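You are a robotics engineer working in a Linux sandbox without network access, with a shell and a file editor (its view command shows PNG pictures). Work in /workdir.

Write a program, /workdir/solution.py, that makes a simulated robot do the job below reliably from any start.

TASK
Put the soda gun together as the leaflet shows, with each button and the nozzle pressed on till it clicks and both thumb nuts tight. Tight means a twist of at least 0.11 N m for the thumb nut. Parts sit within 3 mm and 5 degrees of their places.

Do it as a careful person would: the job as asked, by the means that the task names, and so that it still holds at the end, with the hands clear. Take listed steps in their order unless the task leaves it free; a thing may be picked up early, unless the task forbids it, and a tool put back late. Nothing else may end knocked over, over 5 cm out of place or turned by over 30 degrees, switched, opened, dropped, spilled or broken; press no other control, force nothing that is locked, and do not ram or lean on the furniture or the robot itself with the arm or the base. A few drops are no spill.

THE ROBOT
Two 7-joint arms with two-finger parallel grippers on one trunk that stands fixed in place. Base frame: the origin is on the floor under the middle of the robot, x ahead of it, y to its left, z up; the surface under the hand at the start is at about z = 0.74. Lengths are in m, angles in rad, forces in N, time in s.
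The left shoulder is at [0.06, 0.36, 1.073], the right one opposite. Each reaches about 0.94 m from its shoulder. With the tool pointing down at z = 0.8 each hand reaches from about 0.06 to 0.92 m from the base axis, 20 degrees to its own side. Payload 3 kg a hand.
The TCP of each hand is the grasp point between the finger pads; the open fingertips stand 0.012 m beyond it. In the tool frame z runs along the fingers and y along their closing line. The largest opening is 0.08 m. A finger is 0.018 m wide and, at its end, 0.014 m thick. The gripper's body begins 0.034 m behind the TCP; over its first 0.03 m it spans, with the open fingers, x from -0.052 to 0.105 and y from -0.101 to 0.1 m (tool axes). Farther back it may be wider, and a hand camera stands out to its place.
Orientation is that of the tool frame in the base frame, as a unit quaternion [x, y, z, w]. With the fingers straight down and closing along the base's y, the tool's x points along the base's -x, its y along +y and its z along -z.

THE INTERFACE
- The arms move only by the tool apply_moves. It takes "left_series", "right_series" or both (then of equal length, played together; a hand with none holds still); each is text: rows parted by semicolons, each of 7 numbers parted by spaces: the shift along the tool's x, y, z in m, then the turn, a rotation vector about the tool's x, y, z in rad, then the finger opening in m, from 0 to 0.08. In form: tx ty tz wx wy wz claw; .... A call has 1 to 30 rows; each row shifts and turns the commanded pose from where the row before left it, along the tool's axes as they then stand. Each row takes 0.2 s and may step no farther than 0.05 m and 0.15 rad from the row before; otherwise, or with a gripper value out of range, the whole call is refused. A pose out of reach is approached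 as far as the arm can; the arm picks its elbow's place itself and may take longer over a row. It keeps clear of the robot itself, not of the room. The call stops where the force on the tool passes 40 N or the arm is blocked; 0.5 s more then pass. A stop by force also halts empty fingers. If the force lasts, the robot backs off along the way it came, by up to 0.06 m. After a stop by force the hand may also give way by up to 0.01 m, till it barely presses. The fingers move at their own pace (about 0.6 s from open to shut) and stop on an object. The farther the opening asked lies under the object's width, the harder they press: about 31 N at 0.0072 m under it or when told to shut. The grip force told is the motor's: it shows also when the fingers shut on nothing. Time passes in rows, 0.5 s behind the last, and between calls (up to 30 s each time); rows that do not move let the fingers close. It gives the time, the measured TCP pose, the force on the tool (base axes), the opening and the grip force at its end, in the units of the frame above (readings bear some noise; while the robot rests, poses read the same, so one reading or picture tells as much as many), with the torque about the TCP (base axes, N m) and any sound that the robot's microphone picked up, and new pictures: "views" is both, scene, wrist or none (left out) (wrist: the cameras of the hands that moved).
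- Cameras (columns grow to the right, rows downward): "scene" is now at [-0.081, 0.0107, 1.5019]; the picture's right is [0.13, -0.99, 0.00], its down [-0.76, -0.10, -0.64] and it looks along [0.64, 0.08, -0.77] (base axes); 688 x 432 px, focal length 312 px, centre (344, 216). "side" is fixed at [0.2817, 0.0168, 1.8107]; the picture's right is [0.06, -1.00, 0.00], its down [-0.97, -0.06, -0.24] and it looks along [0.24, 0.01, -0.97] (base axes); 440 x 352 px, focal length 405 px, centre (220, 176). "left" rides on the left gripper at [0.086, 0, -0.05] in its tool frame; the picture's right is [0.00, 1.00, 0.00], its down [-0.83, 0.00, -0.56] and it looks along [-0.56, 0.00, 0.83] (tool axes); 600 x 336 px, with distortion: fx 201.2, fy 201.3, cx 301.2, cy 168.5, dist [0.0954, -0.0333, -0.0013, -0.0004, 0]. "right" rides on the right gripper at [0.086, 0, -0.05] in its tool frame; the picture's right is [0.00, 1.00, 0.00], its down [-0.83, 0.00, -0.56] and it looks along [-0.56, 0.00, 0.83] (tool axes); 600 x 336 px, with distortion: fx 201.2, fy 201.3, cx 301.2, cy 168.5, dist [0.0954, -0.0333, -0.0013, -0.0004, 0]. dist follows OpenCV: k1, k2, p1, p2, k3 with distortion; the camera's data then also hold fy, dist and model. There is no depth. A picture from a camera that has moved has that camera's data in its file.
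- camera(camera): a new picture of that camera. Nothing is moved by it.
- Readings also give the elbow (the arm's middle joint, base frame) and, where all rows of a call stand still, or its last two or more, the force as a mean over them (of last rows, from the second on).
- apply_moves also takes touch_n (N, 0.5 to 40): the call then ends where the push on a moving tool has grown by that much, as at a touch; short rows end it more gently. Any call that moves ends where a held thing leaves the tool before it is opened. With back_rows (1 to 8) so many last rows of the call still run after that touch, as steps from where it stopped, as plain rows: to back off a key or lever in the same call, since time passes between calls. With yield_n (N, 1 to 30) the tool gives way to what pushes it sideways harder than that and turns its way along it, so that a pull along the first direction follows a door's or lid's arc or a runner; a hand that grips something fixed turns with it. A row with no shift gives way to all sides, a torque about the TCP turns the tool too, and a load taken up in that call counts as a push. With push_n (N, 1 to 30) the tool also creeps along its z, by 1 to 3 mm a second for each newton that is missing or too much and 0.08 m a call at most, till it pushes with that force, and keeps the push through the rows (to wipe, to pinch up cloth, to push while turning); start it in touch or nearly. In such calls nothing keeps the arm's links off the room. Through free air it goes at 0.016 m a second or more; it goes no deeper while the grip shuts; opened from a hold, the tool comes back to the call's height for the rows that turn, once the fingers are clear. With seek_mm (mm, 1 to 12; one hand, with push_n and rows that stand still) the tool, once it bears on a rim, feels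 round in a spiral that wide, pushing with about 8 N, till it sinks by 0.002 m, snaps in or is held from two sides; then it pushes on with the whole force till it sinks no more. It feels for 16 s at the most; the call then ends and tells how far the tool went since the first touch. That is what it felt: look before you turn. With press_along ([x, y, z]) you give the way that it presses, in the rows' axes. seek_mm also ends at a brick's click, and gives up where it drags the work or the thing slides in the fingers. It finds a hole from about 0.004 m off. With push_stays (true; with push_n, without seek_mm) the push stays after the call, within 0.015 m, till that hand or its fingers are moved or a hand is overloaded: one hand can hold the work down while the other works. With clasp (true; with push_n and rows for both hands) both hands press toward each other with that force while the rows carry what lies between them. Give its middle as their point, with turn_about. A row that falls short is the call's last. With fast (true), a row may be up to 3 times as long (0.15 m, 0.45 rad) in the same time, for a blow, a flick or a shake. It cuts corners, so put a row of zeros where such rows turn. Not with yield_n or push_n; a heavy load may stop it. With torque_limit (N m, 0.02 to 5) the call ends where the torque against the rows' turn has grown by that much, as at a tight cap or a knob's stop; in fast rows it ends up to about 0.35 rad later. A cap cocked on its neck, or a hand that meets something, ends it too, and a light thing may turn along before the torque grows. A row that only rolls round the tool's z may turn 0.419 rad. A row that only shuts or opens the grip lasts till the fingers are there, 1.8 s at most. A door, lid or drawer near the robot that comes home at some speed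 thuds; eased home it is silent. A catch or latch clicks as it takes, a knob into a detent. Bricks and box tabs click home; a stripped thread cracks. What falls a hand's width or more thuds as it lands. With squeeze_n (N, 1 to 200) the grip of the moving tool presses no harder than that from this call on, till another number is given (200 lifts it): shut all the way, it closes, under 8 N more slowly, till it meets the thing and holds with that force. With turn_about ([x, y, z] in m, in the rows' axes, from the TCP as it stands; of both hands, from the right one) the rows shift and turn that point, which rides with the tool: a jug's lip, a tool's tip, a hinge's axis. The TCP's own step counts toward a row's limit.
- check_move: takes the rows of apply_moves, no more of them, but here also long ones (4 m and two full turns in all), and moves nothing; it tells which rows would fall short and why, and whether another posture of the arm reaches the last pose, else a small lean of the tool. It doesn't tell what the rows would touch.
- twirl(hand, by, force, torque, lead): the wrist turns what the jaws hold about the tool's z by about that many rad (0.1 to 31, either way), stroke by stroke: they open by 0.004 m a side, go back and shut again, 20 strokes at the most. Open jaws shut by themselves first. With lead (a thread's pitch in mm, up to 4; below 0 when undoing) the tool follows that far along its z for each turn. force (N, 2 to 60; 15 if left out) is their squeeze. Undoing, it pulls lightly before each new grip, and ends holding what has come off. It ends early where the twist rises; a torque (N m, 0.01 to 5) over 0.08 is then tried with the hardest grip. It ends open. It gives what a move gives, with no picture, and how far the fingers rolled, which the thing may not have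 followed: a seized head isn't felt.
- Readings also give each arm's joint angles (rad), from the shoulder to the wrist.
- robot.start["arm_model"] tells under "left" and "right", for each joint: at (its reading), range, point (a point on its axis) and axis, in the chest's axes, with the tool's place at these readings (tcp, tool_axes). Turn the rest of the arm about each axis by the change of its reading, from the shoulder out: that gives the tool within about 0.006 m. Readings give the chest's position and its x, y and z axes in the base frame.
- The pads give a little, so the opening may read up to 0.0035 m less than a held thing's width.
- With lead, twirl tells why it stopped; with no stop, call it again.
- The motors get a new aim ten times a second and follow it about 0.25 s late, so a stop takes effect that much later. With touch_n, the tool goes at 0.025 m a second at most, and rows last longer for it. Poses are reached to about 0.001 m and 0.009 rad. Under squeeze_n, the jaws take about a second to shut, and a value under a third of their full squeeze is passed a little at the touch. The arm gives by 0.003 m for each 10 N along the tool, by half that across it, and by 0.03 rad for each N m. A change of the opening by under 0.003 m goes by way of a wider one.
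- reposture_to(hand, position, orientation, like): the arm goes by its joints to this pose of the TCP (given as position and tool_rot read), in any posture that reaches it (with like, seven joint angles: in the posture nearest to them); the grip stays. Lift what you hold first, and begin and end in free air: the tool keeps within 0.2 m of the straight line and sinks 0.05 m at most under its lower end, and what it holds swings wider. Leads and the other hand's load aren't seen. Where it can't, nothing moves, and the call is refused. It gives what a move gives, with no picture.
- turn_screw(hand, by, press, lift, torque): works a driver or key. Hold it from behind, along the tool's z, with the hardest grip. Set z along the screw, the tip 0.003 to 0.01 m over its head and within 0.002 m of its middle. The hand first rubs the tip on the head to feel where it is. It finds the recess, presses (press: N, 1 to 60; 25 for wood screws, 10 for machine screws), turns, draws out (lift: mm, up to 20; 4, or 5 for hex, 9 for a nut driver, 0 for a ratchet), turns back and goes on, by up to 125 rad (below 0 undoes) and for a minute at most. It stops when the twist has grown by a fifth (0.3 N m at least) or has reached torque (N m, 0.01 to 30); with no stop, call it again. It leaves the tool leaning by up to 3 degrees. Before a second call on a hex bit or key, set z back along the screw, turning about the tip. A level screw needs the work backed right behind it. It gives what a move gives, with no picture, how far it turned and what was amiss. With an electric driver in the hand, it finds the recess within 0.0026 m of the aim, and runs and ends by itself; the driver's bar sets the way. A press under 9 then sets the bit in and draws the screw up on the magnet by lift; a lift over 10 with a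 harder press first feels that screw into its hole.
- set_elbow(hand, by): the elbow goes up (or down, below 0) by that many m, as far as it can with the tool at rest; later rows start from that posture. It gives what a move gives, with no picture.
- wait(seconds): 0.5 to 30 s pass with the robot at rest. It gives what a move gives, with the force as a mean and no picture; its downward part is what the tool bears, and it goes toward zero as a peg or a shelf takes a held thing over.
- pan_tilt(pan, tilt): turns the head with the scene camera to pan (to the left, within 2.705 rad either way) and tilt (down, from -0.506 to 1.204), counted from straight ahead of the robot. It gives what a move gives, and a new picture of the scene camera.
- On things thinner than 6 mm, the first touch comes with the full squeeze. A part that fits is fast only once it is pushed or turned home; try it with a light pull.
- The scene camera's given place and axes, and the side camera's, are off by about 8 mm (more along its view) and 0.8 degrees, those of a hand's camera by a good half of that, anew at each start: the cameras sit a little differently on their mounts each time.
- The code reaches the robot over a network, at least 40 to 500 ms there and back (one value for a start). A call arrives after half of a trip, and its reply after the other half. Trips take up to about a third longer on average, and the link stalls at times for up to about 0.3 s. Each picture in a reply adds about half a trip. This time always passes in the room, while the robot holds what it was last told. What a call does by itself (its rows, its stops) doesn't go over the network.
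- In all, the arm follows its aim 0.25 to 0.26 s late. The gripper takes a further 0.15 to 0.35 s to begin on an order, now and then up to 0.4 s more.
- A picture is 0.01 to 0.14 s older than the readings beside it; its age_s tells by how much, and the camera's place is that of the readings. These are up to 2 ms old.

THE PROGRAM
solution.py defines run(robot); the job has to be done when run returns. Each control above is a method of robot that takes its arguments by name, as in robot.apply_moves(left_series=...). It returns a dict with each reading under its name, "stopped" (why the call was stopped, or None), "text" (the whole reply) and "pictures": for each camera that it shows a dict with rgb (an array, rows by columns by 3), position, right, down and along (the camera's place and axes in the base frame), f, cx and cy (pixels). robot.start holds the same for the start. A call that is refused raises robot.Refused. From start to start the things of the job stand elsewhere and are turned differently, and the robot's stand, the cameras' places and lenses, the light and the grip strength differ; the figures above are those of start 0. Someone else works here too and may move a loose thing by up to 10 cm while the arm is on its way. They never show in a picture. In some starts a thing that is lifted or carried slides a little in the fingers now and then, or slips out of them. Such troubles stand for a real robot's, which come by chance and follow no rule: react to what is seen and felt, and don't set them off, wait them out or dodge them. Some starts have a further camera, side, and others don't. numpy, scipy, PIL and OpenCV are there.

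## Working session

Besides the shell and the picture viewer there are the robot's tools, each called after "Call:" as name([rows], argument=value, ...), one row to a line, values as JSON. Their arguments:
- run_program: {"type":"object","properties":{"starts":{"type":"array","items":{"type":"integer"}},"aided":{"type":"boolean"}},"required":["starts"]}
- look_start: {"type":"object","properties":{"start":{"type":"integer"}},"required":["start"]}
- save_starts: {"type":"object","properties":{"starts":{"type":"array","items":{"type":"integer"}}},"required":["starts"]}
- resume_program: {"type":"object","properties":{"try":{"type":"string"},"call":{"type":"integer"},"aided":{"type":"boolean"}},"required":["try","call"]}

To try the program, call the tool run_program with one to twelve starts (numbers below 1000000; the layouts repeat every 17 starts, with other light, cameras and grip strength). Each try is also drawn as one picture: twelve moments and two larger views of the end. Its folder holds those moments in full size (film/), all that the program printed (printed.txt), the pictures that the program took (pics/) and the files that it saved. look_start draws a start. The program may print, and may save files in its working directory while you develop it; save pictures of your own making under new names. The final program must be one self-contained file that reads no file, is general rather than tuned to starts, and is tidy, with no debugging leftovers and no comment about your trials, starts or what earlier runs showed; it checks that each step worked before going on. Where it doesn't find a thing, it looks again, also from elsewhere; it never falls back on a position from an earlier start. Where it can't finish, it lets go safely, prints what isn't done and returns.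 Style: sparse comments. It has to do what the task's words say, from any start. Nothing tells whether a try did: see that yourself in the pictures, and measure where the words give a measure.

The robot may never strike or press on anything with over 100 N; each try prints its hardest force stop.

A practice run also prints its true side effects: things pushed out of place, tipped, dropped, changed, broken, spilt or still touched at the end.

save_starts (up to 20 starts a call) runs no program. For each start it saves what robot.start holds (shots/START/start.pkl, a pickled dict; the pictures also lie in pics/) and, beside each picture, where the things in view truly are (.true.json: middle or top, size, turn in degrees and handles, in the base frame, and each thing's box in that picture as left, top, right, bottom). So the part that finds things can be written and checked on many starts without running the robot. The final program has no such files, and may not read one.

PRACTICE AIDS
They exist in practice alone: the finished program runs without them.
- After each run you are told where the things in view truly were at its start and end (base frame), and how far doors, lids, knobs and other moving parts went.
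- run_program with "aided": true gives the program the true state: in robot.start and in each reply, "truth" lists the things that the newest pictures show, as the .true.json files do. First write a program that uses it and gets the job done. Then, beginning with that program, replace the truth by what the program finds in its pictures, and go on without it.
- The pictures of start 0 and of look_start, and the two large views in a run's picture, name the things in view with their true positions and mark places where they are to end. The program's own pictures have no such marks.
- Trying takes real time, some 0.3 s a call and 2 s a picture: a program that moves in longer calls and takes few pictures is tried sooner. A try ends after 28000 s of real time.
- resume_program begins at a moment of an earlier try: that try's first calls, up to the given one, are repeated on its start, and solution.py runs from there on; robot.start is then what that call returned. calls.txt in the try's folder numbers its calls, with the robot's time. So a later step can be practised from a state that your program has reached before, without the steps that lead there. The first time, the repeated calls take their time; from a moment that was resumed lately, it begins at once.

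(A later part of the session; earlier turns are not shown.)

```bash
cd /workdir && cat dev/p6_bench.py
```

```text
# ---------------------------------------------------------------- the table

TRAVEL_HEIGHT = 0.14
SURVEY = [(0.52, 0.25, -0.5), (0.52, 0.02, -0.5), (0.68, 0.04, -0.3), (0.68, 0.25, -0.4)]


def aloft(pose, height=TRAVEL_HEIGHT):
    return pose.shifted(UP * max(TABLE + height - pose.p[2], 0))


def level_on_gun(name):
    """The height at which a part lies if it has fallen onto the gun; the plate lies on the buttons."""
    return GUN_TOP + 0.015 * (name == "plate")


def grid_around(p, span):
    return grid_over((p[0] - span, p[0] + span), (p[1] - span, p[1] + span))


class Bench:
    """What is known to stand on the table, and getting about over it."""

    def __init__(self, robot):
        link = Link(robot)
        self.arms = [Arm(link, "right"), Arm(link, "left")]
        self.gun, self.loose, self.fitted = None, {}, {}
        self.disturbed, self.vacant = set(), []
        self.clutter = np.zeros(GRID.shape[:2], np.float32)

    def things(self, but=None):
        return [self.gun, *self.fitted.values(), *(part for name, part in self.loose.items() if name != but)]

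    def heights(self, but=None):
        return np.maximum(self.clutter, heights_of(self.things(but)))

    def heights_of_gun(self):
        return heights_of([self.gun, *self.fitted.values()])

    def travel(self, arm, goal, height=TRAVEL_HEIGHT):
        """Takes the other arm out of the way, and this one up, across and down to the goal."""
        for other in self.arms:
            if other is not arm:
                self.park(other)
        self.cross(arm, goal, height)

    def park(self, arm):
        if arm.miss(arm.rest) > 0.03:
            self.cross(arm, arm.within_reach(aloft(arm.pose).shifted(UP * 0.03), 0.1))
            arm.straighten(arm.rest)
            arm.go(arm.rest)

    def cross(self, arm, goal, height=TRAVEL_HEIGHT):
        if arm.read("joint angles")[3] < 0.2:
            # An elbow that has gone past straight comes back only by the joints.
            arm.move(aloft(arm.pose))
            arm.straighten(arm.within_reach(arm.pose, 0.06))
        start, end = aloft(arm.pose, height), aloft(goal, height)
        arm.go(start)
        blocked = distance_to(self.clutter > TRAVEL_HEIGHT) < 0.125
        if any(height_at(blocked, pose.p) for pose in arm.way(start, end, 0.02)):
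            edge = GRID[blocked][:, 0].min()
            start, end = (pose.shifted([min(edge - pose.p[0], 0), 0, 0]) for pose in (start, end))
            arm.go(start)
        if abs(arm.twist(end) - arm.twist(start)) > 1.6:
            # A long turn is left to the last joint, or the elbow would swing out with it.
            start = arm.within_reach(Pose(start.p, start.yaw))
            arm.go(start)
            arm.straighten(Pose(start.p, arm.bearing(start.p) + arm.sign * arm.twist(end)))
        arm.go(end)
        if abs(arm.read("joint angles")[2]) > 0.4:
            arm.straighten()
        arm.go(aloft(goal, height))
        arm.go(goal)

    def look_from(self, arm, poses):
        views = []
        for pose in poses:
            self.travel(arm, arm.within_reach(pose))
            views.append(arm.look())
        return views

    def survey(self, shift=(0, 0)):
        return [view for arm in self.arms for view in self.look_from(arm, [
            Pose(np.array([x + shift[0], (y + shift[1]) * arm.sign, 1.03]), 0, pitch) for x, y, pitch in SURVEY])]

    def circle_gun(self):
        over = self.gun.point(-20, 0, 150)
        return [view for arm in self.arms for view in self.look_from(arm, [
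            Pose(over, arm.bearing(over) + arm.sign * turn, pitch)
            for turn, pitch in ((1.4, 0), (0, 0.25), (-1.2, -0.25), (-2.4, 0))])]

    def learn(self):
        """Finds the gun, the parts and what else is in the way."""
        mounts = [arm.mount for arm in self.arms]
        for shift in ((0, 0), (-0.06, 0.1), (0.04, -0.06)):
            views = self.survey(shift)
            self.gun = find_gun(views, mounts)
            if self.gun:
                break
        else:
            raise Trouble("the gun is not in sight")
        self.clutter = map_leaflets(views, self.gun)
        views += self.circle_gun()
        if fit(views, self.gun, "grey", (6, 4, 3, 2, 2, 1.5, 1.5), mounts=mounts) < 0.6:
            raise Trouble("the gun can't be measured")
        self.clutter = map_leaflets(views, self.gun)
        for name in ("nozzle", "plate", *SEATS, *NUTS):
            self.locate(name, views)
        nuts = [name for name in NUTS if name in self.loose]
        self.loose.update(zip(nuts, sorted(map(self.loose.get, nuts), key=lambda nut: -self.gun.local(nut.p)[0])))
        self.clutter = np.maximum(self.clutter, map_strangers(views, self.heights() > 0))

    def locate(self, name, views, grid=GRID, level=0.0):
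        """Notes where the views show the part; tells whether they do."""
        barred = self.clutter > 0.015
        for place in self.vacant:
            barred |= np.linalg.norm(GRID[..., :2] - place[:2], axis=2) < 0.02
        part = find_part(views, name, self.things(name), barred, grid, name in self.disturbed, level)
        if part is None:
            return False
        self.loose[name] = part
        if name == "nozzle" and part.p[2] > TABLE + 0.005:
            self.clutter = np.maximum(self.clutter, heights_of([Thing(NOZZLE_REST, part.p, part.yaw)]))
        return True

    def search(self, name):
        """Looks the table over again, then the top of the gun, then the table from other places."""
        self.disturbed.add(name)
        views = self.survey()
        if not self.locate(name, views):
            close = self.circle_gun()
            if not (self.locate(name, close, grid_around(self.gun.p, 0.1), level_on_gun(name))
                    or self.locate(name, close, grid_around(self.gun.p, 0.25))
                    or self.locate(name, self.survey((-0.06, 0.1)))):
                raise Trouble("it is not in sight")

    def viewpoints(self, arm, p, yaw):
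        """Two poses that show the place from different sides, without glare and out of the hand's shadow."""
        heights, points, choices = self.heights(), points_near(self.clutter, p, 0.3), []
        for way in arm.bearing(p) + arm.sign * np.arange(-2.6, 1.5, 0.4):
            for side in (0.1, -0.1):
                wanted = aloft(Pose(p + spin(way) @ (0.065, side, 0.12), way, -0.25))
                pose = arm.within_reach(wanted)
                eye = pose.p + pose.axes @ CAMERA_AT
                rays = np.linspace(p + ring(10, 12)[::5], eye, 60)
                hidden = (height_at(heights, rays) > rays[..., 2] - TABLE).any(0).mean()
                cost = (5 * hidden + 30 * gap(pose.p, wanted.p) + 5 * arm.strain(pose)
                        + 10 * (clearance(points, pose, OPEN) < 0.02) + 0.3 * abs(wrap(way - yaw)))
                choices.append((cost, eye, pose))
        _, eye, last = min(choices, key=lambda choice: choice[0])
        return min(choices, key=lambda choice: choice[0] + 25 * max(0.14 - gap(choice[1], eye), 0))[2], last

    def sight(self, name, arm, yaw):
        """Looks at the part from close by; tells whether it is still about there."""
        place = self.loose.pop(name).p
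        level = level_on_gun(name) if place[2] > TABLE + GUN_TOP / 2 else 0.0
        views = self.look_from(arm, self.viewpoints(arm, place, yaw))
        spans = (0.1 if name in ("plate", "nozzle") else 0.03, 0.2)
        if any(self.locate(name, views, grid_around(place, span), level) for span in spans):
            return True
        self.vacant.append(place)
        return False

    def free_spot(self, name, shape):
        """The shape as it would stand at a roomy place that both arms reach."""
        room = distance_to(self.heights(name) > 0)
        spots = grid_over((0.44, 0.6), (-0.25, 0.25)).reshape(-1, 3) + UP * TABLE
        worth = height_at(room, spots).clip(0, 0.12) - 0.05 * abs(spots[:, 1])
        return Thing(shape, spots[(worth + 0.02 * spots[:, 0]).argmax()], self.gun.yaw)
```

```bash
cd /workdir && cat dev/p4_arm.py; cat dev/t51.py
```

```text
# ---------------------------------------------------------------- arms

STILL = np.zeros(6)


class Link:
    """The robot and its newest reply."""

    def __init__(self, robot):
        self.robot, self.reply = robot, robot.start

    def call(self, name, **arguments):
        try:
            self.reply = getattr(self.robot, name)(**arguments)
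        except self.robot.Refused as refusal:
            raise Trouble(f"refused: {refusal}") from refusal
        return self.reply


class Arm:
    """One arm, steered from its measured pose."""

    def __init__(self, link, side):
        self.link, self.side = link, side
        self.sign = 1 if side == "left" else -1
        self.shoulder = np.array([0.06, 0.36 * self.sign, 1.073])
        self.rest = Pose(np.array([0.4, 0.39 * self.sign, 1.15]), 0.0)
        self.claw = OPEN
        self.mount = np.zeros(7)
        self.offset, self.skew = np.zeros(3), np.eye(3)

    def read(self, name):
        return np.array(self.link.reply[f"{self.side}_{name}"], float)

    @property
    def at(self):
        return self.read("position") + self.offset

    @property
    def axes(self):
        return self.skew @ Rotation.from_quat(self.read("tool_rot")).as_matrix()

    @property
    def width(self):
        return float(self.read("gripper_width"))

    @property
    def pose(self):
        axes = self.axes
        wrist_yaw = self.bearing(self.at) + self.sign * self.read("joint angles")[6]
        yaw = wrap(np.arctan2(-axes[1, 0], -axes[0, 0]), wrist_yaw)
        return Pose(self.at, yaw, -np.arcsin(axes[2, 0]), np.arctan2(-axes[2, 1], -axes[2, 2]))

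    def bearing(self, p):
        return float(np.arctan2(p[1] - self.shoulder[1], p[0] - self.shoulder[0]))

    def twist(self, pose):
        """About what the last joint reads in that pose; it goes from -3.65 to 2.08."""
        return wrap(self.sign * (pose.yaw - self.bearing(pose.p)), -np.pi / 4)

    def spare_reach(self, pose):
        fingers = pose.axes[:, 2]
        flange = pose.p - 0.207 * fingers - self.shoulder
        along = flange @ fingers
        return 0.719 - np.hypot(along, np.linalg.norm(flange - along * fingers) - 0.088)

    def within_reach(self, pose, spare=0.02):
        """The pose, drawn toward the shoulder as far as needed."""
        return pose.shifted(heading(self.bearing(pose.p)) * min(self.spare_reach(pose) - spare, 0))

    def strain(self, pose):
        """How awkward the pose is: 1 at a limit of the reach or of the wrist, or by the other arm's rest."""
        spare, twist = self.spare_reach(pose), self.twist(pose)
        twist += 1.5 * pose.pitch * np.sin(twist)
        outward = pose.axes[:, 2] @ heading(self.bearing(pose.p))
        return (np.interp(spare, (0.002, 0.007, 0.02, 0.06, 0.42, 0.48), (1, 0.3, 0.05, 0, 0, 1))
                + np.interp(twist, (-3.3, -2.6, -0.3, 1.5, 1.9), (1, 0.05, 0, 0.04, 1))
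                + np.interp(outward + 1.4 * spare, (0.62, 0.9), (0, 1))
                + np.interp(gap(pose.p, self.rest.p * [1, -1, 1]), (0.27, 0.35, 0.6), (1, 0.15, 0)))

    def way(self, start, goal, step):
        """Poses along a straight line, turning the way that the last joint allows."""
        angles = np.array(start[1:])
        turn = np.array([self.bearing(goal.p) + self.sign * self.twist(goal), goal.pitch, goal.roll]) - angles
        count = int(np.linalg.norm(goal.p - start.p) / step + abs(turn).sum() / 0.14) + 1
        spare = min(self.spare_reach(start), self.spare_reach(goal), 0.02) - 0.001
        return [self.within_reach(Pose(start.p + share * (goal.p - start.p), *angles + share * turn), spare)
                for share in np.arange(1, count + 1) / count]

    def play(self, rows, **options):
        series = "; ".join(" ".join(f"{v:.5f}" for v in (*row, self.claw)) for row in rows)
        return self.link.call("apply_moves", **{f"{self.side}_series": series}, **options)

    def rows_to(self, goal, step):
        at, axes, rows = self.at, self.axes, []
        for pose in self.way(self.pose, goal, step):
            rows.append([*axes.T @ (pose.p - at), *Rotation.from_matrix(axes.T @ pose.axes).as_rotvec()])
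            at, axes = pose.p, pose.axes
        return rows + [STILL]

    def move(self, goal, **options):
        """Goes in a straight line and comes to rest."""
        rows = self.rows_to(goal, 0.025 if self.claw == SHUT else 0.04)
        for first in range(0, len(rows), 30):
            self.play(rows[first:first + 30], **options)
            self.check_stop()

    def check_stop(self):
        if self.link.reply["stopped"]:
            raise Trouble(f"the {self.side} arm was stopped: {self.link.reply['stopped']}")

    def miss(self, goal):
        turn = Rotation.from_matrix(self.axes.T @ goal.axes).magnitude()
        return max(np.linalg.norm(goal.p - self.at), 0.06 * turn)

    def go(self, goal, within=0.006, **options):
        """Moves, and corrects what is left."""
        for _ in range(8 if within < 0.002 else 3):
            if self.miss(goal) < within:
                return
            self.move(goal, **options)
        if self.miss(goal) > within + 0.002:
            raise Trouble(f"the {self.side} arm does not reach {goal.p.round(3)}")

    def straighten(self, goal=None):
        """Goes by the joints to the goal, or stays, with the elbow over the line from shoulder to wrist."""
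        like = self.read("joint angles")
        dip = UP * 0.07 * like[2] ** 2
        pose = (goal or self.pose).shifted(dip)
        if dip[2] > 0.004:
            self.move(self.pose.shifted(dip))
        like[[0, 2, 4, 6]] = -self.sign * self.bearing(pose.p), 0, 0, self.twist(pose)
        turn = Rotation.from_matrix(self.skew.T @ pose.axes).as_quat()
        try:
            self.link.call("reposture_to", hand=self.side, position=(pose.p - self.offset).tolist(),
                           orientation=turn.tolist(), like=like.tolist())
        except Trouble:
            self.link.call("set_elbow", hand=self.side, by=0.3)
        else:
            self.check_stop()

    def set_claw(self, opening, **options):
        self.claw = opening
        self.play([STILL] * 3, **options)

    def feel_to(self, goal, force):
        """Goes on till the goal or a touch; tells whether it touched."""
        rows = self.rows_to(goal, 0.01)
        return bool(self.play(rows, touch_n=force)["stopped"])

    def tug(self, way, length):
        """Pulls lightly; tells whether what is held stays fast."""
        fast = self.feel_to(self.pose.shifted(way * length), 5) or -self.read("force") @ way > 4
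        self.ease(way)
        return fast

    def push(self, rows, way, force, **options):
        return self.play(rows, push_n=force, press_along=(self.axes.T @ way).round(4).tolist(), **options)

    def press(self, way, force, seek):
        """Feels for the fit, pushes home and eases off again; tells whether something clicked."""
        reply = self.push([STILL] * 3, way, force, seek_mm=seek)
        clicked = "snap" in str(reply.get("heard"))
        self.ease(way)
        return clicked

    def ease(self, way):
        give = 0.00015 * (1 + (way @ self.axes[:, 2]) ** 2)
        for _ in range(5):
            push = -self.read("force") @ way
            if push > 2.5:
                self.play([[*self.axes.T @ way * (1 - push) * give, 0, 0, 0], STILL, STILL])

    def look(self):
        picture = self.play([STILL], views="wrist")["pictures"].get(self.side)
        if picture is None:
            picture = self.link.robot.camera(camera=self.side)["pictures"][self.side]
        view = View(picture, self.width, self.mount)
        # A picture tells the pose more finely than the readings do.
        self.offset = view.tool_at - self.read("position")
        self.skew = view.tool_axes @ Rotation.from_quat(self.read("tool_rot")).as_matrix().T
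        return view
from data import *
from PIL import Image
import types,os
S=load()
def pic(run,n):
    f=glob.glob(f'/workdir/runs/{run}/pics/{n:03d}_*.png')[0]
    d=json.load(open(f[:-3]+'json')); d['rgb']=np.array(Image.open(f).convert('RGB'))
    return d,f.split('_')[-1][:-4]
def nums(run): return sorted({int(os.path.basename(f)[:3]) for f in glob.glob(f'/workdir/runs/{run}/pics/*.png')}-{0})
def learn(run):
    job=S['Job'](types.SimpleNamespace(start={})); M={a.side:a.mount for a in job.arms}
    def mk(ns,w=0.08):
        return [S['View'](p,w,M[s]) for p,s in (pic(run,n) for n in ns)]
    N=nums(run); job.survey=lambda *a: mk(N[:8]); job.circle_gun=lambda: mk(N[8:16]); job.learn()
    return job,mk
if __name__=='__main__':
    job,mk=learn('033_start120')
    print({n:(p.p[:2]*1000).round(1).tolist() for n,p in job.loose.items()})
    rows=[]
    for ns in ([243,245],[265,267],[405,407]):
        V=mk(ns,0.032)
        place=np.array([.834,.174,.74]) if ns[0]==243 else np.array([.5796,.1063,.74])
        grid=S['grid_around'](place,0.03)
        maps=S['from_above'](V,'orange',0.01,grid); image=maps.sum(0).filled(0)/2
        pk=S['peaks'](image,S['BUTTON'],[0],grid); print(ns,[(round(float(a),3),b) for a,b,c in pk], [v.wood for v in V])
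        th,mark=S['best_stance'](V,'orange',place.copy(),0,[job.gun],True)
        print('  ',th.p,th.shape.tilt,mark,S['contrast'](V,th,'orange'))
        row=[]
        for v in V:
            c=v.project(place+[0,0,.01]).astype(int); sl=np.s_[c[1]-24:c[1]+24,c[0]-24:c[0]+24]
            row+=[v.rgb[sl],np.dstack([v.layer('orange')[sl]*255]*3)]
            print(v.rgb[c[1],c[0]-16:c[0]+17:2].astype(int).T)
        rows.append(np.hstack(row))
    cv2.imwrite('/tmp/a.png',cv2.resize(np.uint8(np.vstack(rows))[...,::-1],None,fx=6,fy=6,interpolation=0))
```

```bash
cd /workdir && cat dev/p0_head.py dev/p2_shape.py
```

```text
"""Assemble the soda gun: six buttons, the plate, two thumb nuts and the nozzle."""
from collections import namedtuple
from itertools import product

import cv2
import numpy as np
from scipy import ndimage
from scipy.optimize import least_squares
from scipy.spatial import ConvexHull
from scipy.spatial.transform import Rotation

MM = 0.001
UP = np.array([0.0, 0.0, 1.0])
TABLE = 0.74

# The hand, in its tool frame.
CAMERA_AT = np.array([0.086, 0.0, -0.05])
CAMERA_AXES = np.array([[0.0, -0.8269, -0.5623], [1.0, 0.0, 0.0], [0.0, -0.5623, 0.8269]])
FINGERTIP, PAD_MIDDLE = 0.012, 0.005
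OPEN, SHUT = 0.08, 0.0


class Trouble(Exception):
    """A step did not work."""


def spin(yaw):
    return np.array([[np.cos(yaw), -np.sin(yaw), 0], [np.sin(yaw), np.cos(yaw), 0], [0, 0, 1]])


class Pose(namedtuple("Pose", "p yaw pitch roll", defaults=(0.0, 0.0))):
    """A hand with its fingers down. At yaw 0 the camera is on the robot's side; a positive pitch lowers it."""

    @property
    def axes(self):
        (sp, sr), (cp, cr) = np.sin(self[2:]), np.cos(self[2:])
        return spin(self.yaw) @ [[-cp, sp * sr, sp * cr], [0, cr, -sr], [-sp, -cp * sr, -cp * cr]]

    def shifted(self, by):
        return self._replace(p=self.p + by)


def wrap(angle, about=0.0):
    return about + (angle - about + np.pi) % (2 * np.pi) - np.pi


def heading(yaw):
    return np.array([np.cos(yaw), np.sin(yaw), 0.0])


def gap(a, b):
    return float(np.hypot(a[0] - b[0], a[1] - b[1]))


# ---------------------------------------------------------------- shapes (sizes in mm)

def ring(radius, z, u=0.0, v=0.0):
    angles = np.linspace(0, 2 * np.pi, 40, endpoint=False)
    return np.c_[u + radius * np.cos(angles), v + radius * np.sin(angles), np.full(40, z)] * MM


def post(*profile):
    return np.vstack([ring(radius, z) for radius, z in profile])


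def rod(height, *profile):
    return post(*profile)[:, [2, 0, 1]] + UP * height * MM


def block(us, vs, zs):
    return np.array([(u, v, z) for u in us for v in vs for z in zs]) * MM


def pad(u, v, *profile):
    return np.vstack([ring(radius, z, i * u, j * v) for i in (1, -1) for j in (1, -1) for radius, z in profile])


# A shape is convex solids whose outline is seen, solids that only hide it, and the rims of holes.
# One that has fallen over also has its tilt, and the height of the place to grip.
Shape = namedtuple("Shape", "solids hiding holes tilt grip", defaults=([], [], 0.0, 0.0))


def tipped(shape, grip, degrees):
    """The shape with its top tilted toward u, resting on the table with the place to grip over its origin."""
    turn = Rotation.from_euler("y", degrees, degrees=True)
    solids = [turn.apply(solid - UP * grip * MM) for solid in shape.solids]
    lift = -np.vstack(solids)[:, 2].min()
    return Shape([solid + UP * lift for solid in solids], tilt=np.radians(abs(degrees)), grip=lift)


# In the gun's frame u runs to the spigot and v to the left of that; seats are in the leaflet's order.
SEATS = {"red": (26, -13), "green": (0, -13), "blue": (-26, -13),
         "yellow": (26, 13), "white": (0, 13), "orange": (-26, 13)}
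STUDS = [(55, 0), (-55, 0)]
GUN_TOP, ON_REST = 0.066, 0.0096

GUN = Shape([pad(56, 18, (9, 28), (11.1, 29), (12, 31), (12, 63), (11.1, 65), (9, 66)),
             rod(47, (11, 68), (11, 81), (10, 82)),
             rod(47, (17.9, -68), (16.8, -160), (14.5, -176)),
             rod(47, (20.1, -119.5), (20.1, -134)),
             block((49.6, -169.3), (35.6, -35.6), (0, 6)),
             block((18.9, 41.9), (58, -58), (0, 6)),
             block((-138.2, -161.4), (58, -58), (0, 6))],
            [rod(47, (14, -170), (14, -210)), block((-140, -120), (26, -26), (0, 35)),
             block((-55, 40), (26, -26), (0, 30)),
             *(np.r_[ring(2.6, 67, *stud), ring(2.6, 82, *stud)] for stud in STUDS),
             *(np.r_[ring(3, 67, *seat), ring(3, 74, *seat)] for seat in SEATS.values())])
BUTTON = Shape([post((7.75, 1), (7.75, 16), (6.8, 17)), post((9.5, 0), (9.5, 1.5))])
NUT = Shape([post((10.3, 10), (11, 10.7), (11, 19.3), (10.3, 20)), post((5.7, 0), (5.7, 10))])
PLATE = Shape([block((66, -66), (29, -29), (6.5, 9))],
              [block((66, -66), (side * 29, side * 25), (0, 6.5)) for side in (1, -1)],
              [ring(8.4, 9, *seat) for seat in SEATS.values()] + [ring(3.1, 9, *stud) for stud in STUDS])
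# Upside down, the plate looks the same but for its face being lower.
FLIPPED_PLATE = Shape(*([points - UP * 5.2 * MM for points in group] for group in PLATE[:3]), np.pi)
NOZZLE = Shape([rod(15.5, (16.3, -27), (16.3, 3.5), (10.4, 27))])
NOZZLE_REST = Shape([block((-34, 16), (25, -25), (-10, 4))])

# The ways in which a part can lie, the right way first.
STANCES = {"button": [BUTTON, tipped(BUTTON, 12, 96), tipped(BUTTON, 12, 180)],
           "nut": [NUT, tipped(NUT, 15, 62), tipped(NUT, 15, 90), tipped(NUT, 15, 180)],
           "plate": [PLATE],
           "nozzle": [NOZZLE, tipped(NOZZLE, 15.5, 90), tipped(NOZZLE, 15.5, -90)]}


def kind_of(name):
    return "button" if name in SEATS else name.split()[-1]


def is_round(shape):
    """Whether the shape is the same from all sides."""
    spread = (np.vstack(shape.solids)[:, :2] ** 2).mean(0)
    return abs(spread[0] / spread[1] - 1) < 1e-6


class Thing:
    """A shape standing at a place; it leans if it is propped on something."""

    def __init__(self, shape, p, yaw=0.0):
        self.shape, self.p, self.yaw, self.lean = shape, np.array(p, float), yaw, np.eye(3)

    @property
    def axes(self):
        return spin(self.yaw) @ self.lean

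    @property
    def propped(self):
        return self.lean[2, 2] < 1

    def world(self, points):
        return points @ self.axes.T + self.p

    def local(self, points):
        return (points - self.p) @ self.axes

    def point(self, u, v, z):
        return self.world(np.array([u, v, z]) * MM)


def outline(view, thing, others=()):
    """Points of the thing's visible outline (in its own frame), their pixels and outward normals."""
    def hull(owner, solid):
        flat = view.flat(owner.world(solid)) * view.focal
        order = cv2.convexHull(flat.astype(np.float32), returnPoints=False)[:, 0]
        return solid[order], flat[order]

    shape = thing.shape
    rims = [hull(thing, solid) for solid in shape.solids + shape.holes]
    covers = [(hull(owner, solid)[1], owner.p[2] + solid[:, 2].max() - thing.p[2]) for owner in (thing, *others)
              for solid in owner.shape.solids + owner.shape.hiding]
    found = []
    for index, (corners, flat) in enumerate(rims):
        is_hole = index >= len(shape.solids)
        lengths = np.linalg.norm(np.roll(flat, -1, 0) - flat, axis=1) + 1e-9
        ends = np.cumsum(lengths)
        along = np.linspace(0, ends[-1], min(int(ends[-1] / 2) + 1, 200), endpoint=False)
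        side = np.searchsorted(ends, along, "right")
        runs = np.roll(corners, -1, 0)[side] - corners[side]
        points = corners[side] + runs * (1 + (along - ends[side]) / lengths[side])[:, None]
        spots = view.flat(thing.world(points)) * view.focal
        free = np.ones(len(points), bool)
        for other, (cover, top) in enumerate(covers):
            own = other < len(shape.solids) + len(shape.hiding)
            if not (own and (is_hole or other == index)):
                sides = np.roll(cover, -1, 0) - cover
                out = np.c_[sides[:, 1], -sides[:, 0]] / (np.linalg.norm(sides, axis=1)[:, None] + 1e-9)
                outside = (spots @ out.T - (cover * out).sum(1)).max(1)
                free &= outside > 1 if own else (outside > 3) | (points[:, 2] > top - 0.003)
        pixels = view.project(thing.world(points))
        ahead = view.project(thing.world(points + runs * 1e-3)) - pixels
        normals = np.c_[ahead[:, 1], -ahead[:, 0]] / (np.linalg.norm(ahead, axis=1)[:, None] + 1e-12)
        free &= sample(view.clear, (pixels[:, None] + normals[:, None] * [[-3], [3]])).min(1) > 0.99
        found.append((points[free], pixels[free], normals[free] * (-1 if is_hole else 1)))
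    return [np.vstack(column) for column in zip(*found)]


def edges(image, pixels, normals, reach):
    """How far along each normal the nearest strong edge lies, and how strong it is."""
    steps = np.arange(-reach - 1, reach + 1.01, 0.25)
    line = pixels[:, None] + steps[:, None] * normals[:, None]
    aside = normals[:, None, ::-1] * [1, -1]
    profile = np.atleast_3d(sum(sample(image, line + k * aside, cv2.INTER_CUBIC) for k in (-1, 0, 1)) / 3)
    slope, steps = np.linalg.norm(profile[:, 6:] - profile[:, :-6], axis=2), steps[3:-3]
    rows = np.arange(len(pixels))
    peak = np.argmax((slope * np.exp(-0.5 * (steps / reach) ** 2))[:, 1:-1], 1) + 1
    for _ in range(3):
        peak = np.clip(peak + np.sign(slope[rows, peak + 1] - slope[rows, peak - 1]).astype(int)
                       * (np.maximum(slope[rows, peak + 1], slope[rows, peak - 1]) > slope[rows, peak]),
                       1, len(steps) - 2)
    before, top, after = (slope[rows, peak + k] for k in (-1, 0, 1))
    between = np.clip(0.5 * (before - after) / np.minimum(before - 2 * top + after, -1e-6), -1, 1)
    return steps[peak] + 0.25 * between, top


def fit(views, thing, layer, reaches, others=(), mounts=(), lifted=False, propped=False):
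    """Moves the thing (and the given camera mounts) till its outline lies on the pictures' edges,
    first those of the named layer, then the fine ones. Returns the share of the outline that does."""
    def apply(chosen):
        values[free] = chosen
        thing.p, thing.yaw = values[:3].copy(), values[3]
        thing.lean = Rotation.from_rotvec([*values[4:6], 0]).as_matrix()
        for index, mount in enumerate(mounts):
            mount[:] = values[6 + 7 * index:13 + 7 * index]
        for view in views:
            view.follow_mount()

    def misses(chosen, seen, softness):
        apply(chosen)
        off = np.concatenate([(((view.project(thing.world(points)) - goals) * normals).sum(1) + view.mount[6]) * weights
                              for view, points, goals, normals, weights in seen])
        return np.r_[np.sign(off) * np.sqrt(np.log1p((off / softness) ** 2)), (chosen - expected) / spread]

    values = np.r_[thing.p, thing.yaw, Rotation.from_matrix(thing.lean).as_rotvec()[:2], np.ravel(mounts)]
    spread = np.r_[0.02, 0.02, 0.02 * (lifted or propped), 0.2, [0.2 * propped] * 2,
                   ([0.001] * 3 + [0.002] * 3 + [0.1]) * len(mounts)]
    free = spread > 0
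    expected, spread = (values * (np.arange(len(values)) < 4))[free], spread[free]
    share = 0.0
    for reach in reaches:
        seen, hits = [], []
        for view in views:
            points, pixels, normals = outline(view, thing, others)
            if len(points) > 5:
                off, strength = edges(view.layer(layer) * 100 if reach > 2.5 else view.rgb, pixels, normals, reach)
                seen.append((view, points, pixels + normals * off[:, None], normals, np.clip(strength / 25, 0, 1)))
                hits.append((abs(off - view.mount[6]) < 1) & (strength > 6))
        if not seen:
            return 0.0
        share = np.concatenate(hits).mean()
        apply(least_squares(misses, values[free], x_scale=spread, args=(seen, max(0.4, reach / 5)), max_nfev=8).x)
    return share


def snap(views, thing, others):
    """Shifts the thing by a few mm to where its outline meets the most edges, whatever their colour."""
    steps = np.linspace(-0.005, 0.005, 15)
    shifts = np.array(list(product(steps, steps, [0])))
    marks = np.zeros(len(shifts))
    for view in views:
        points, _, normals = outline(view, thing, others)
        if len(points) > 5:
            pixels = view.project(thing.world(points) + shifts[:, None])
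            slope = np.linalg.norm(np.subtract(*(sample(view.rgb, pixels + k * normals) for k in (0.7, -0.7))), axis=2)
            marks += (slope / (slope + 20)).sum(1)
    thing.p += shifts[marks.argmax()]


def contrast(views, thing, layer, others=()):
    """How much stronger the layer is just inside the thing's outline than just outside."""
    results = []
    for view in views:
        _, pixels, normals = outline(view, thing, others)
        if len(pixels) > max(8, 0.4 * len(outline(view, thing)[0])):
            across = sample(view.layer(layer), pixels[:, None] + normals[:, None] * [[-3], [-1.5], [1.5], [3]])
            # Orange can't be told from wood where the picture is burnt out.
            burnt = (layer == "orange") & (sample(view.rgb, (pixels - 2 * normals)[:, None])[:, 0, 0] > 245)
            results.append(np.average(across @ (0.5, 0.5, -0.5, -0.5), weights=1.001 - burnt))
    return sum(results) / max(len(results), min(len(views), 3))


def agreement(views, thing, others=()):
    """How closely the pictures' edges follow the thing's outline, from 0 to 1."""
    marks = [[0.0]]
    for view in views:
        _, pixels, normals = outline(view, thing, others)
        if len(pixels) > 5:
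            off, strength = edges(view.rgb, pixels, normals, 1.5)
            marks.append(np.exp(-2 * (off - view.mount[6]) ** 2) * strength / (strength + 10))
    return np.concatenate(marks).mean()
```

```bash
cd /workdir && cat dev/p3_find.py; cat dev/dbg.py; ls runs/034_start123/pics/*.png | sed 's/.*\///' | tr '\n' ' '
```

```text
# ---------------------------------------------------------------- finding things

CELL = 0.002


def grid_over(xs, ys):
    return np.dstack(np.meshgrid(np.arange(*xs, CELL), np.arange(*ys, CELL), 0.0, indexing="ij"))


GRID = grid_over((0.26, 1.06), (-0.54, 0.7))
# The height at which a part is looked for, and the yaws to try.
SEARCHES = {"button": (0.01, [0]), "nut": (0.015, [0]),
            "plate": (0.009, np.radians(np.arange(0, 180, 5))), "nozzle": (0.024, np.radians(np.arange(0, 360, 10)))}


def from_above(views, layer, height, grid=GRID):
    """Each view's layer on a level plane over the table, masked where it is not seen."""
    maps = np.ma.masked_all((len(views), *grid.shape[:2]), np.float32)
    for index, view in enumerate(views):
        pixels = view.project(grid + UP * (TABLE + height))
        maps[index] = np.ma.masked_where(sample(view.clear, pixels) < 0.99, sample(view.layer(layer), pixels))
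    return maps


def heights_of(things, grid=GRID):
    """How high the things stand over the table, cell by cell."""
    heights = np.zeros(grid.shape[:2], np.float32)
    for solid in [thing.world(solid) for thing in things for solid in thing.shape.solids + thing.shape.hiding]:
        footprint = np.zeros(heights.shape, np.uint8)
        corners = (solid - grid[0, 0])[:, 1::-1] / CELL * 16
        cv2.fillConvexPoly(footprint, cv2.convexHull(corners.astype(np.int32)), 1, shift=4)
        faces = ConvexHull(solid).equations
        roof, cells = faces[faces[:, 2] > 0.2], footprint > 0
        tops = (-(grid[cells][:, :2] @ roof[:, :2].T + roof[:, 3]) / roof[:, 2]).min(1)
        heights[cells] = np.maximum(heights[cells], tops - TABLE)
    return heights


def height_at(heights, points, grid=GRID):
    cells = np.clip(np.rint((points - grid[0, 0])[..., :2] / CELL), 0, np.array(heights.shape) - 1).astype(int)
    return heights[cells[..., 0], cells[..., 1]]


def distance_to(cells):
    return cv2.distanceTransform(np.uint8(~cells), cv2.DIST_L2, 3) * CELL


def stencil(shape, yaw):
    """Weights that set the shape's footprint against a band around it."""
    half = int(np.linalg.norm(np.vstack(shape.solids)[:, :2], axis=1).max() / CELL) + 7
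    inside = np.zeros((2 * half + 1,) * 2, np.uint8)
    for index, solid in enumerate(shape.solids + shape.holes):
        corners = ((solid @ spin(yaw).T)[:, 1::-1] / CELL + half) * 16
        cv2.fillConvexPoly(inside, cv2.convexHull(corners.astype(np.int32)), int(index < len(shape.solids)), shift=4)
    band = (inside == 0) & (distance_to(inside > 0) <= 0.009)
    return (inside / inside.sum() - band / band.sum()).astype(np.float32)


def peaks(image, shape, yaws, grid=GRID):
    """The places where the shape's footprint stands out in a map, the best first: (score, place, yaw)."""
    best, turns = np.zeros((2, *image.shape), np.float32)
    for yaw in yaws:
        scores = cv2.filter2D(image.astype(np.float32), -1, stencil(shape, yaw))
        turns[scores > best] = yaw
        best = np.maximum(best, scores)
    cells = np.argwhere((best == ndimage.maximum_filter(best, 11)) & (best > 0.15))
    cells = sorted(map(tuple, cells), key=lambda cell: -best[cell])
    return [(best[cell], grid[cell] + UP * TABLE, float(turns[cell])) for cell in cells]


def find_gun(views, mounts):
    """The gun, which also measures how the cameras sit on their mounts; None if nothing has its outline."""
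    maps = from_above(views, "grey", 0.047)
    image = maps.min(0).filled(0) * (maps.count(0) > 2)
    for _, place, yaw in peaks(image, Shape(GUN.solids[:4]), np.radians(np.arange(0, 360, 5)))[:8]:
        gun = Thing(GUN, place, yaw)
        fit(views, gun, "grey", (10, 8, 6, 4, 3, 2.5))
        if fit(views, gun, "grey", (5, 4, 3, 2, 2, 1.5), mounts=mounts) > 0.77:
            return gun
        for view in views:
            view.mount[:] = 0
            view.follow_mount()
    return None


def stance_fits(views, name, place, yaw, others, fallen):
    """The part fitted at about that place: the right way up and, if it may have fallen, in each other stance."""
    on_gun = place[2] > TABLE + GUN_TOP / 2
    for shape in STANCES[kind_of(name)][:None if fallen else 1]:
        turns = [0] if is_round(shape) or shape is PLATE else range(0, 360, 30 if shape.tilt else 180)
        heights = (TABLE, TABLE + ON_REST) if shape is NOZZLE and not on_gun else [place[2]]
        reaches = (4, 2.5, 2, 1.5) if shape.tilt else (6, 4, 3, 2, 1.5)
        for turn, height, by_colour in product(turns, heights, (True, False)[:1 + fallen]):
            thing = Thing(shape, (*place[:2], height), yaw + np.radians(turn))
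            thing.p -= spin(thing.yaw) @ (np.vstack(shape.solids).mean(0) * [1, 1, 0])
            if not by_colour:
                snap(views, thing, others)
            fit(views, thing, name.split()[-1], reaches if by_colour else (2, 1.5, 1.5), others, lifted=on_gun)
            yield thing


def fallen_plate_fits(views, place, yaw, others):
    """The plate fitted freely: propped on something, or flat on the table on either face."""
    for lean in (0.0, 0.4, -0.4):
        plate = Thing(PLATE, place + UP * 0.025 * abs(lean), yaw)
        plate.lean = Rotation.from_rotvec([lean, 0, 0]).as_matrix()
        fit(views, plate, "plate", (12, 9, 6, 4, 3, 2, 1.5), others, propped=True)
        if plate.lean[2, 2] > np.cos(0.05) and plate.p[2] < TABLE + 0.003:
            plate = Thing(FLIPPED_PLATE if plate.p[2] < TABLE - 0.0026 else PLATE, (*plate.p[:2], TABLE), plate.yaw)
            fit(views, plate, "plate", (2, 1.5), others)
        yield plate


def best_stance(views, name, place, yaw, others, fallen):
    best, rating = None, -1.0
    for thing in (fallen_plate_fits(views, place, yaw, others) if fallen and name == "plate"
                  else stance_fits(views, name, place, yaw, others, fallen)):
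        mark = agreement(views, thing, others) + 0.08 * (thing.shape.tilt == 0)
        near = gap(thing.p, place) < 0.014 + 0.016 * thing.propped and abs(thing.p[2] - place[2]) < 0.03
        if mark > rating and near:
            best, rating = thing, mark
    return best, rating


def find_part(views, name, others, barred, grid=GRID, fallen=False, level=0.0):
    """The best match for a part at that level, by its colour and its outline; None if there is no fair one."""
    colour = name.split()[-1]
    height, yaws = SEARCHES[kind_of(name)]
    maps = from_above(views, colour, level + height, grid)
    image = maps.sum(0).filled(0) / np.maximum(maps.count(0), min(len(views), 3))
    floor = heights_of(others, grid)
    image[floor > level + (0.01 if fallen and (level or colour not in ("white", "plate", "nozzle")) else 0)] = 0
    best, rating = None, 0.06
    places = [peak for peak in peaks(image, STANCES[kind_of(name)][0], yaws, grid) if not height_at(barred, peak[1])]
    for score, place, yaw in places[:4]:
        if 0.6 * score > rating:
            place[2] += np.clip(height_at(floor, place, grid), level, level + 0.01)
            thing, mark = best_stance(views, name, place, yaw, others, fallen)
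            match = score * mark * contrast(views, thing, colour, others) if thing else 0
            if match > rating:
                best, rating = thing, match
    return best


def still_there(view, part, name, others):
    """False if the view should show the part at its place and doesn't."""
    return (len(outline(view, part, others)[0]) < 25 or agreement([view], part, others) > 0.28
            or contrast([view], part, name.split()[-1], others) > 0.05)


def map_leaflets(views, gun):
    """Heights of the leaflets, which lean back from their front edge."""
    paper = from_above(views, "plate", 0.0).mean(0).filled(0) > 0.6
    paper = ndimage.binary_opening(paper & (heights_of([gun]) == 0) & (GRID[..., 0] > 0.6), np.ones((3, 75)))
    return np.minimum(1.4 * CELL * np.cumsum(np.maximum.accumulate(paper, 0), 0), 0.27)


def map_strangers(views, known):
    """Heights of whatever is not bare table, apart from the known cells. Its front edge counts as a low rim."""
    solid = from_above(views, "wood", 0.03).max(0).filled(1) < 0.6
    solid = ndimage.binary_opening(solid & (distance_to(known) > 0.035), np.ones((3, 3)))
    solid = distance_to(solid) < 0.008
    return np.where(GRID[..., 0] > 0.4, 0.07 * solid, 0.02 * (solid.mean(1, keepdims=True) > 0.2))


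# ======== development only
import pickle, time, traceback
_LOG = open('log.txt', 'w'); _VIEWS = []; _T = {}
def _log(*a): print(*a, file=_LOG, flush=True)
def _r(v, k=1000): return (np.asarray(v, float) * k).round(1).tolist()
_call = Link.call
def _logged(self, name, **a):
    r = _call(self, name, **a)
    self.n = getattr(self, 'n', 0) + 1
    side = a.get('hand') or ('left' if 'left_series' in a else 'right')
    ex = {k: v for k, v in a.items() if 'series' not in k and k not in ('hand', 'position', 'orientation', 'like', 'press_along')}
    ser = a.get(side + '_series', '')
    more = {k: r[k] for k in r if k in ('heard', 'fingers rolled', 'strokes') or 'first touch' in k}
    _log(f"#{self.n} t{r['time']:.0f} {side[0]} {name[:5]} {ser.count(';') + 1} {ex or ''} p{_r(np.array(r[side + '_position']) - UP * TABLE)} F{_r(r[side + '_force'], 1)} w{r[side + '_gripper_width'] * 1000:.1f} g{r[side + '_gripper_force']:.0f} m{r[side + '_moment'][2]} j{r[side + '_joint angles'][2]:.1f} e{r[side + '_elbow'][1]:.2f} {more or ''} {(r['stopped'] or '').split('; the commanded')[0][-70:]}")
    if 'truth' in r and r.get('pictures'):
        for t in r['truth']:
            if any(k in t['name'] for k in ('button', 'nut', 'nozzle')):
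                key = (t['name'], *np.round(t['centre'], 3), t['tilt'] + (t['yaw'] * 3 if 'nut' in t['name'] else 0))
                if not any(k[0] == key[0] and np.abs(np.subtract(k[1:4], key[1:4])).max() < .0015 and abs(k[4] - key[4]) < 2 for k in _T):
                    _T[key] = 1; _log('   truth', t['name'], t['centre'], 'tilt', t['tilt'], 'yaw', t['yaw'])
    return r
Link.call = _logged
_look = Arm.look
def _looked(self):
    v = _look(self)
    _VIEWS.append(dict(n=self.link.n, side=self.side, pic=self.link.reply['pictures'][self.side], width=self.width, truth=self.link.reply.get('truth')))
    return v
Arm.look = _looked
def _wrap(cls, name, show=lambda self, a, r: ''):
    f = getattr(cls, name)
    def g(self, *a):
        _log('>>', name, *[x for x in a if isinstance(x, str)])
        try:
            r = f(self, *a)
        except Trouble as e:
            _log('!!', name, e); raise
        s = show(self, a, r)
        if s: _log('<<', name, s)
        return r
    setattr(cls, name, g)
_pl = lambda p: p and f"cost {p.cost:.2f} {p.arm.side} {tuple(round(float(x), 4) for x in (*p.hold[1:5], p.hold.turn))} take {_r(p.take.p - UP * TABLE)} {p.take.yaw:.2f} put {_r(p.put.p - UP * TABLE)} {p.put.yaw:.2f}"
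_th = lambda t: f"{_r(t.p - UP * TABLE)} yaw {np.degrees(wrap(t.yaw)):.0f} tilt {np.degrees(t.shape.tilt) + 1000 * t.propped:.0f}"
_wrap(Job, 'learn', lambda s, a, r: f"gun {_r(s.gun.p)} {np.degrees(s.gun.yaw):.2f} mounts {[_r(x.mount) for x in s.arms]}" + str({n: _r(p.p[:2]) for n, p in s.loose.items()}))
_wrap(Job, 'plan_for', lambda s, a, r: f"{a[0]} {_pl(r[0])} direct {r[1]}")
_wrap(Job, 'sight', lambda s, a, r: f"{r} {_th(s.loose[a[0]]) if r else ''}")
_wrap(Job, 'search', lambda s, a, r: _th(s.loose[a[0]]))
_wrap(Job, 'approach', lambda s, a, r: f'{a[0]} {r}')
for _n in dir(Job):
    if _n.startswith('mount_') or _n in ('grasp', 'set_down'): _wrap(Job, _n)
_fit = fit
def fit(views, thing, *a, **k):
    p0, y0 = thing.p.copy(), thing.yaw
    r = _fit(views, thing, *a, **k)
    if k and k.get('lifted') and len(views) == 1: _log('   fit', a[0], f'{r:.2f}', _r(thing.p - p0), f'{np.degrees(thing.yaw - y0):.2f}')
    return r
_init = Job.__init__
def _inited(self, robot):
    _init(self, robot); _T2.append(self)
_T2 = []
Job.__init__ = _inited
_run = run
def run(robot):
    try:
        _run(robot)
    finally:
        j = _T2[0]
        pickle.dump(dict(views=_VIEWS, gun=j.gun and (j.gun.p, j.gun.yaw), mounts={a.side: a.mount for a in j.arms}, clutter=j.clutter.astype(np.float16)), open('views.pkl', 'wb'))
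        if j.gun: print('gun', _r(j.gun.p[:2]), round(np.degrees(j.gun.yaw), 2), 'cpu', round(time.process_time()))
000_left.png 000_right.png 000_scene.png 000_side.png 005_right.png 007_right.png 010_right.png 012_right.png 018_left.png 020_left.png 023_left.png 025_left.png 031_right.png 037_right.png 040_right.png 042_right.png 051_left.png 057_left.png 060_left.png 066_left.png 069_left.png 074_left.png 081_left.png 103_right.png 105_right.png 113_right.png 133_left.png 135_left.png 141_left.png 155_left.png 157_left.png 163_left.png 183_left.png 185_left.png 193_left.png 208_left.png 211_left.png 215_left.png 218_left.png 221_left.png 225_right.png 231_right.png 236_right.png 245_right.png 247_right.png 249_right.png 251_right.png 256_left.png 258_left.png 260_left.png 262_left.png 267_right.png 272_right.png 278_right.png 286_right.png 288_right.png 290_right.png 293_right.png 297_left.png 299_left.png 301_left.png 303_left.png 308_right.png 310_right.png 319_right.png 341_right.png 343_right.png 347_right.png 363_right.png 365_right.png 370_right.png 378_right.png 398_right.png 400_right.png 402_right.png 404_right.png 410_left.png 412_left.png 414_left.png 417_left.png 421_right.png 426_right.png 428_right.png 430_right.png 438_left.png 443_left.png 445_left.png 450_left.png 455_right.png 457_right.png 459_right.png 461_right.png 465_left.png 467_left.png 469_left.png 471_left.png 476_right.png 478_right.png 480_right.png 482_right.png 486_left.png 488_left.png 490_left.png 492_left.png 497_right.png 502_right.png 504_right.png 506_right.png 513_left.png 518_left.png 521_left.png 526_left.png 530_right.png 532_right.png 534_right.png 536_right.png 540_left.png 542_left.png 545_left.png 547_left.png 551_right.png 553_right.png 555_right.png 557_right.png 561_left.png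 563_left.png 565_left.png 567_left.png 572_right.png 577_right.png 579_right.png 581_right.png 588_left.png 593_left.png 595_left.png 601_left.png 605_right.png 607_right.png 609_right.png 611_right.png 615_left.png 617_left.png 619_left.png 621_left.png 626_right.png 628_right.png 630_right.png 632_right.png 636_left.png 638_left.png 640_left.png 642_left.png 646_right.png 652_right.png 654_right.png 656_right.png 662_left.png 667_left.png 669_left.png 674_left.png 678_right.png 681_right.png 683_right.png 685_right.png 689_left.png 691_left.png 693_left.png 695_left.png 699_right.png 701_right.png 703_right.png 705_right.png 709_left.png 711_left.png 713_left.png 715_left.png 720_right.png 725_right.png 727_right.png 729_right.png 736_left.png 741_left.png 743_left.png 748_left.png 753_right.png 755_right.png 757_right.png 759_right.png 763_left.png 765_left.png 767_left.png 769_left.png 773_right.png 775_right.png 777_right.png 779_right.png 783_left.png 785_left.png 787_left.png 789_left.png 794_right.png 799_right.png 801_right.png 803_right.png 810_left.png 815_left.png 817_left.png 822_left.png 826_right.png 829_right.png 831_right.png 833_right.png 837_left.png 839_left.png 841_left.png 843_left.png 847_right.png 849_right.png 851_right.png 853_right.png 857_left.png 859_left.png 861_left.png 863_left.png 867_right.png 873_right.png 875_right.png 877_right.png 884_left.png 889_left.png 891_left.png 896_left.png 900_right.png 902_right.png 904_right.png 906_right.png 910_left.png 912_left.png 914_left.png 917_left.png 
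```

```bash
cd /workdir && python3 - <<'E'
import cv2,numpy as np,glob
d='runs/034_start123/pics/'
def L(n): return cv2.imread(glob.glob(d+f'{n:03d}_*.png')[0])
im=np.vstack([np.hstack([L(370),L(378)]),np.hstack([L(421),L(450)])])
cv2.imwrite('/tmp/a.png',im)
E
```

```text
(no output)
```

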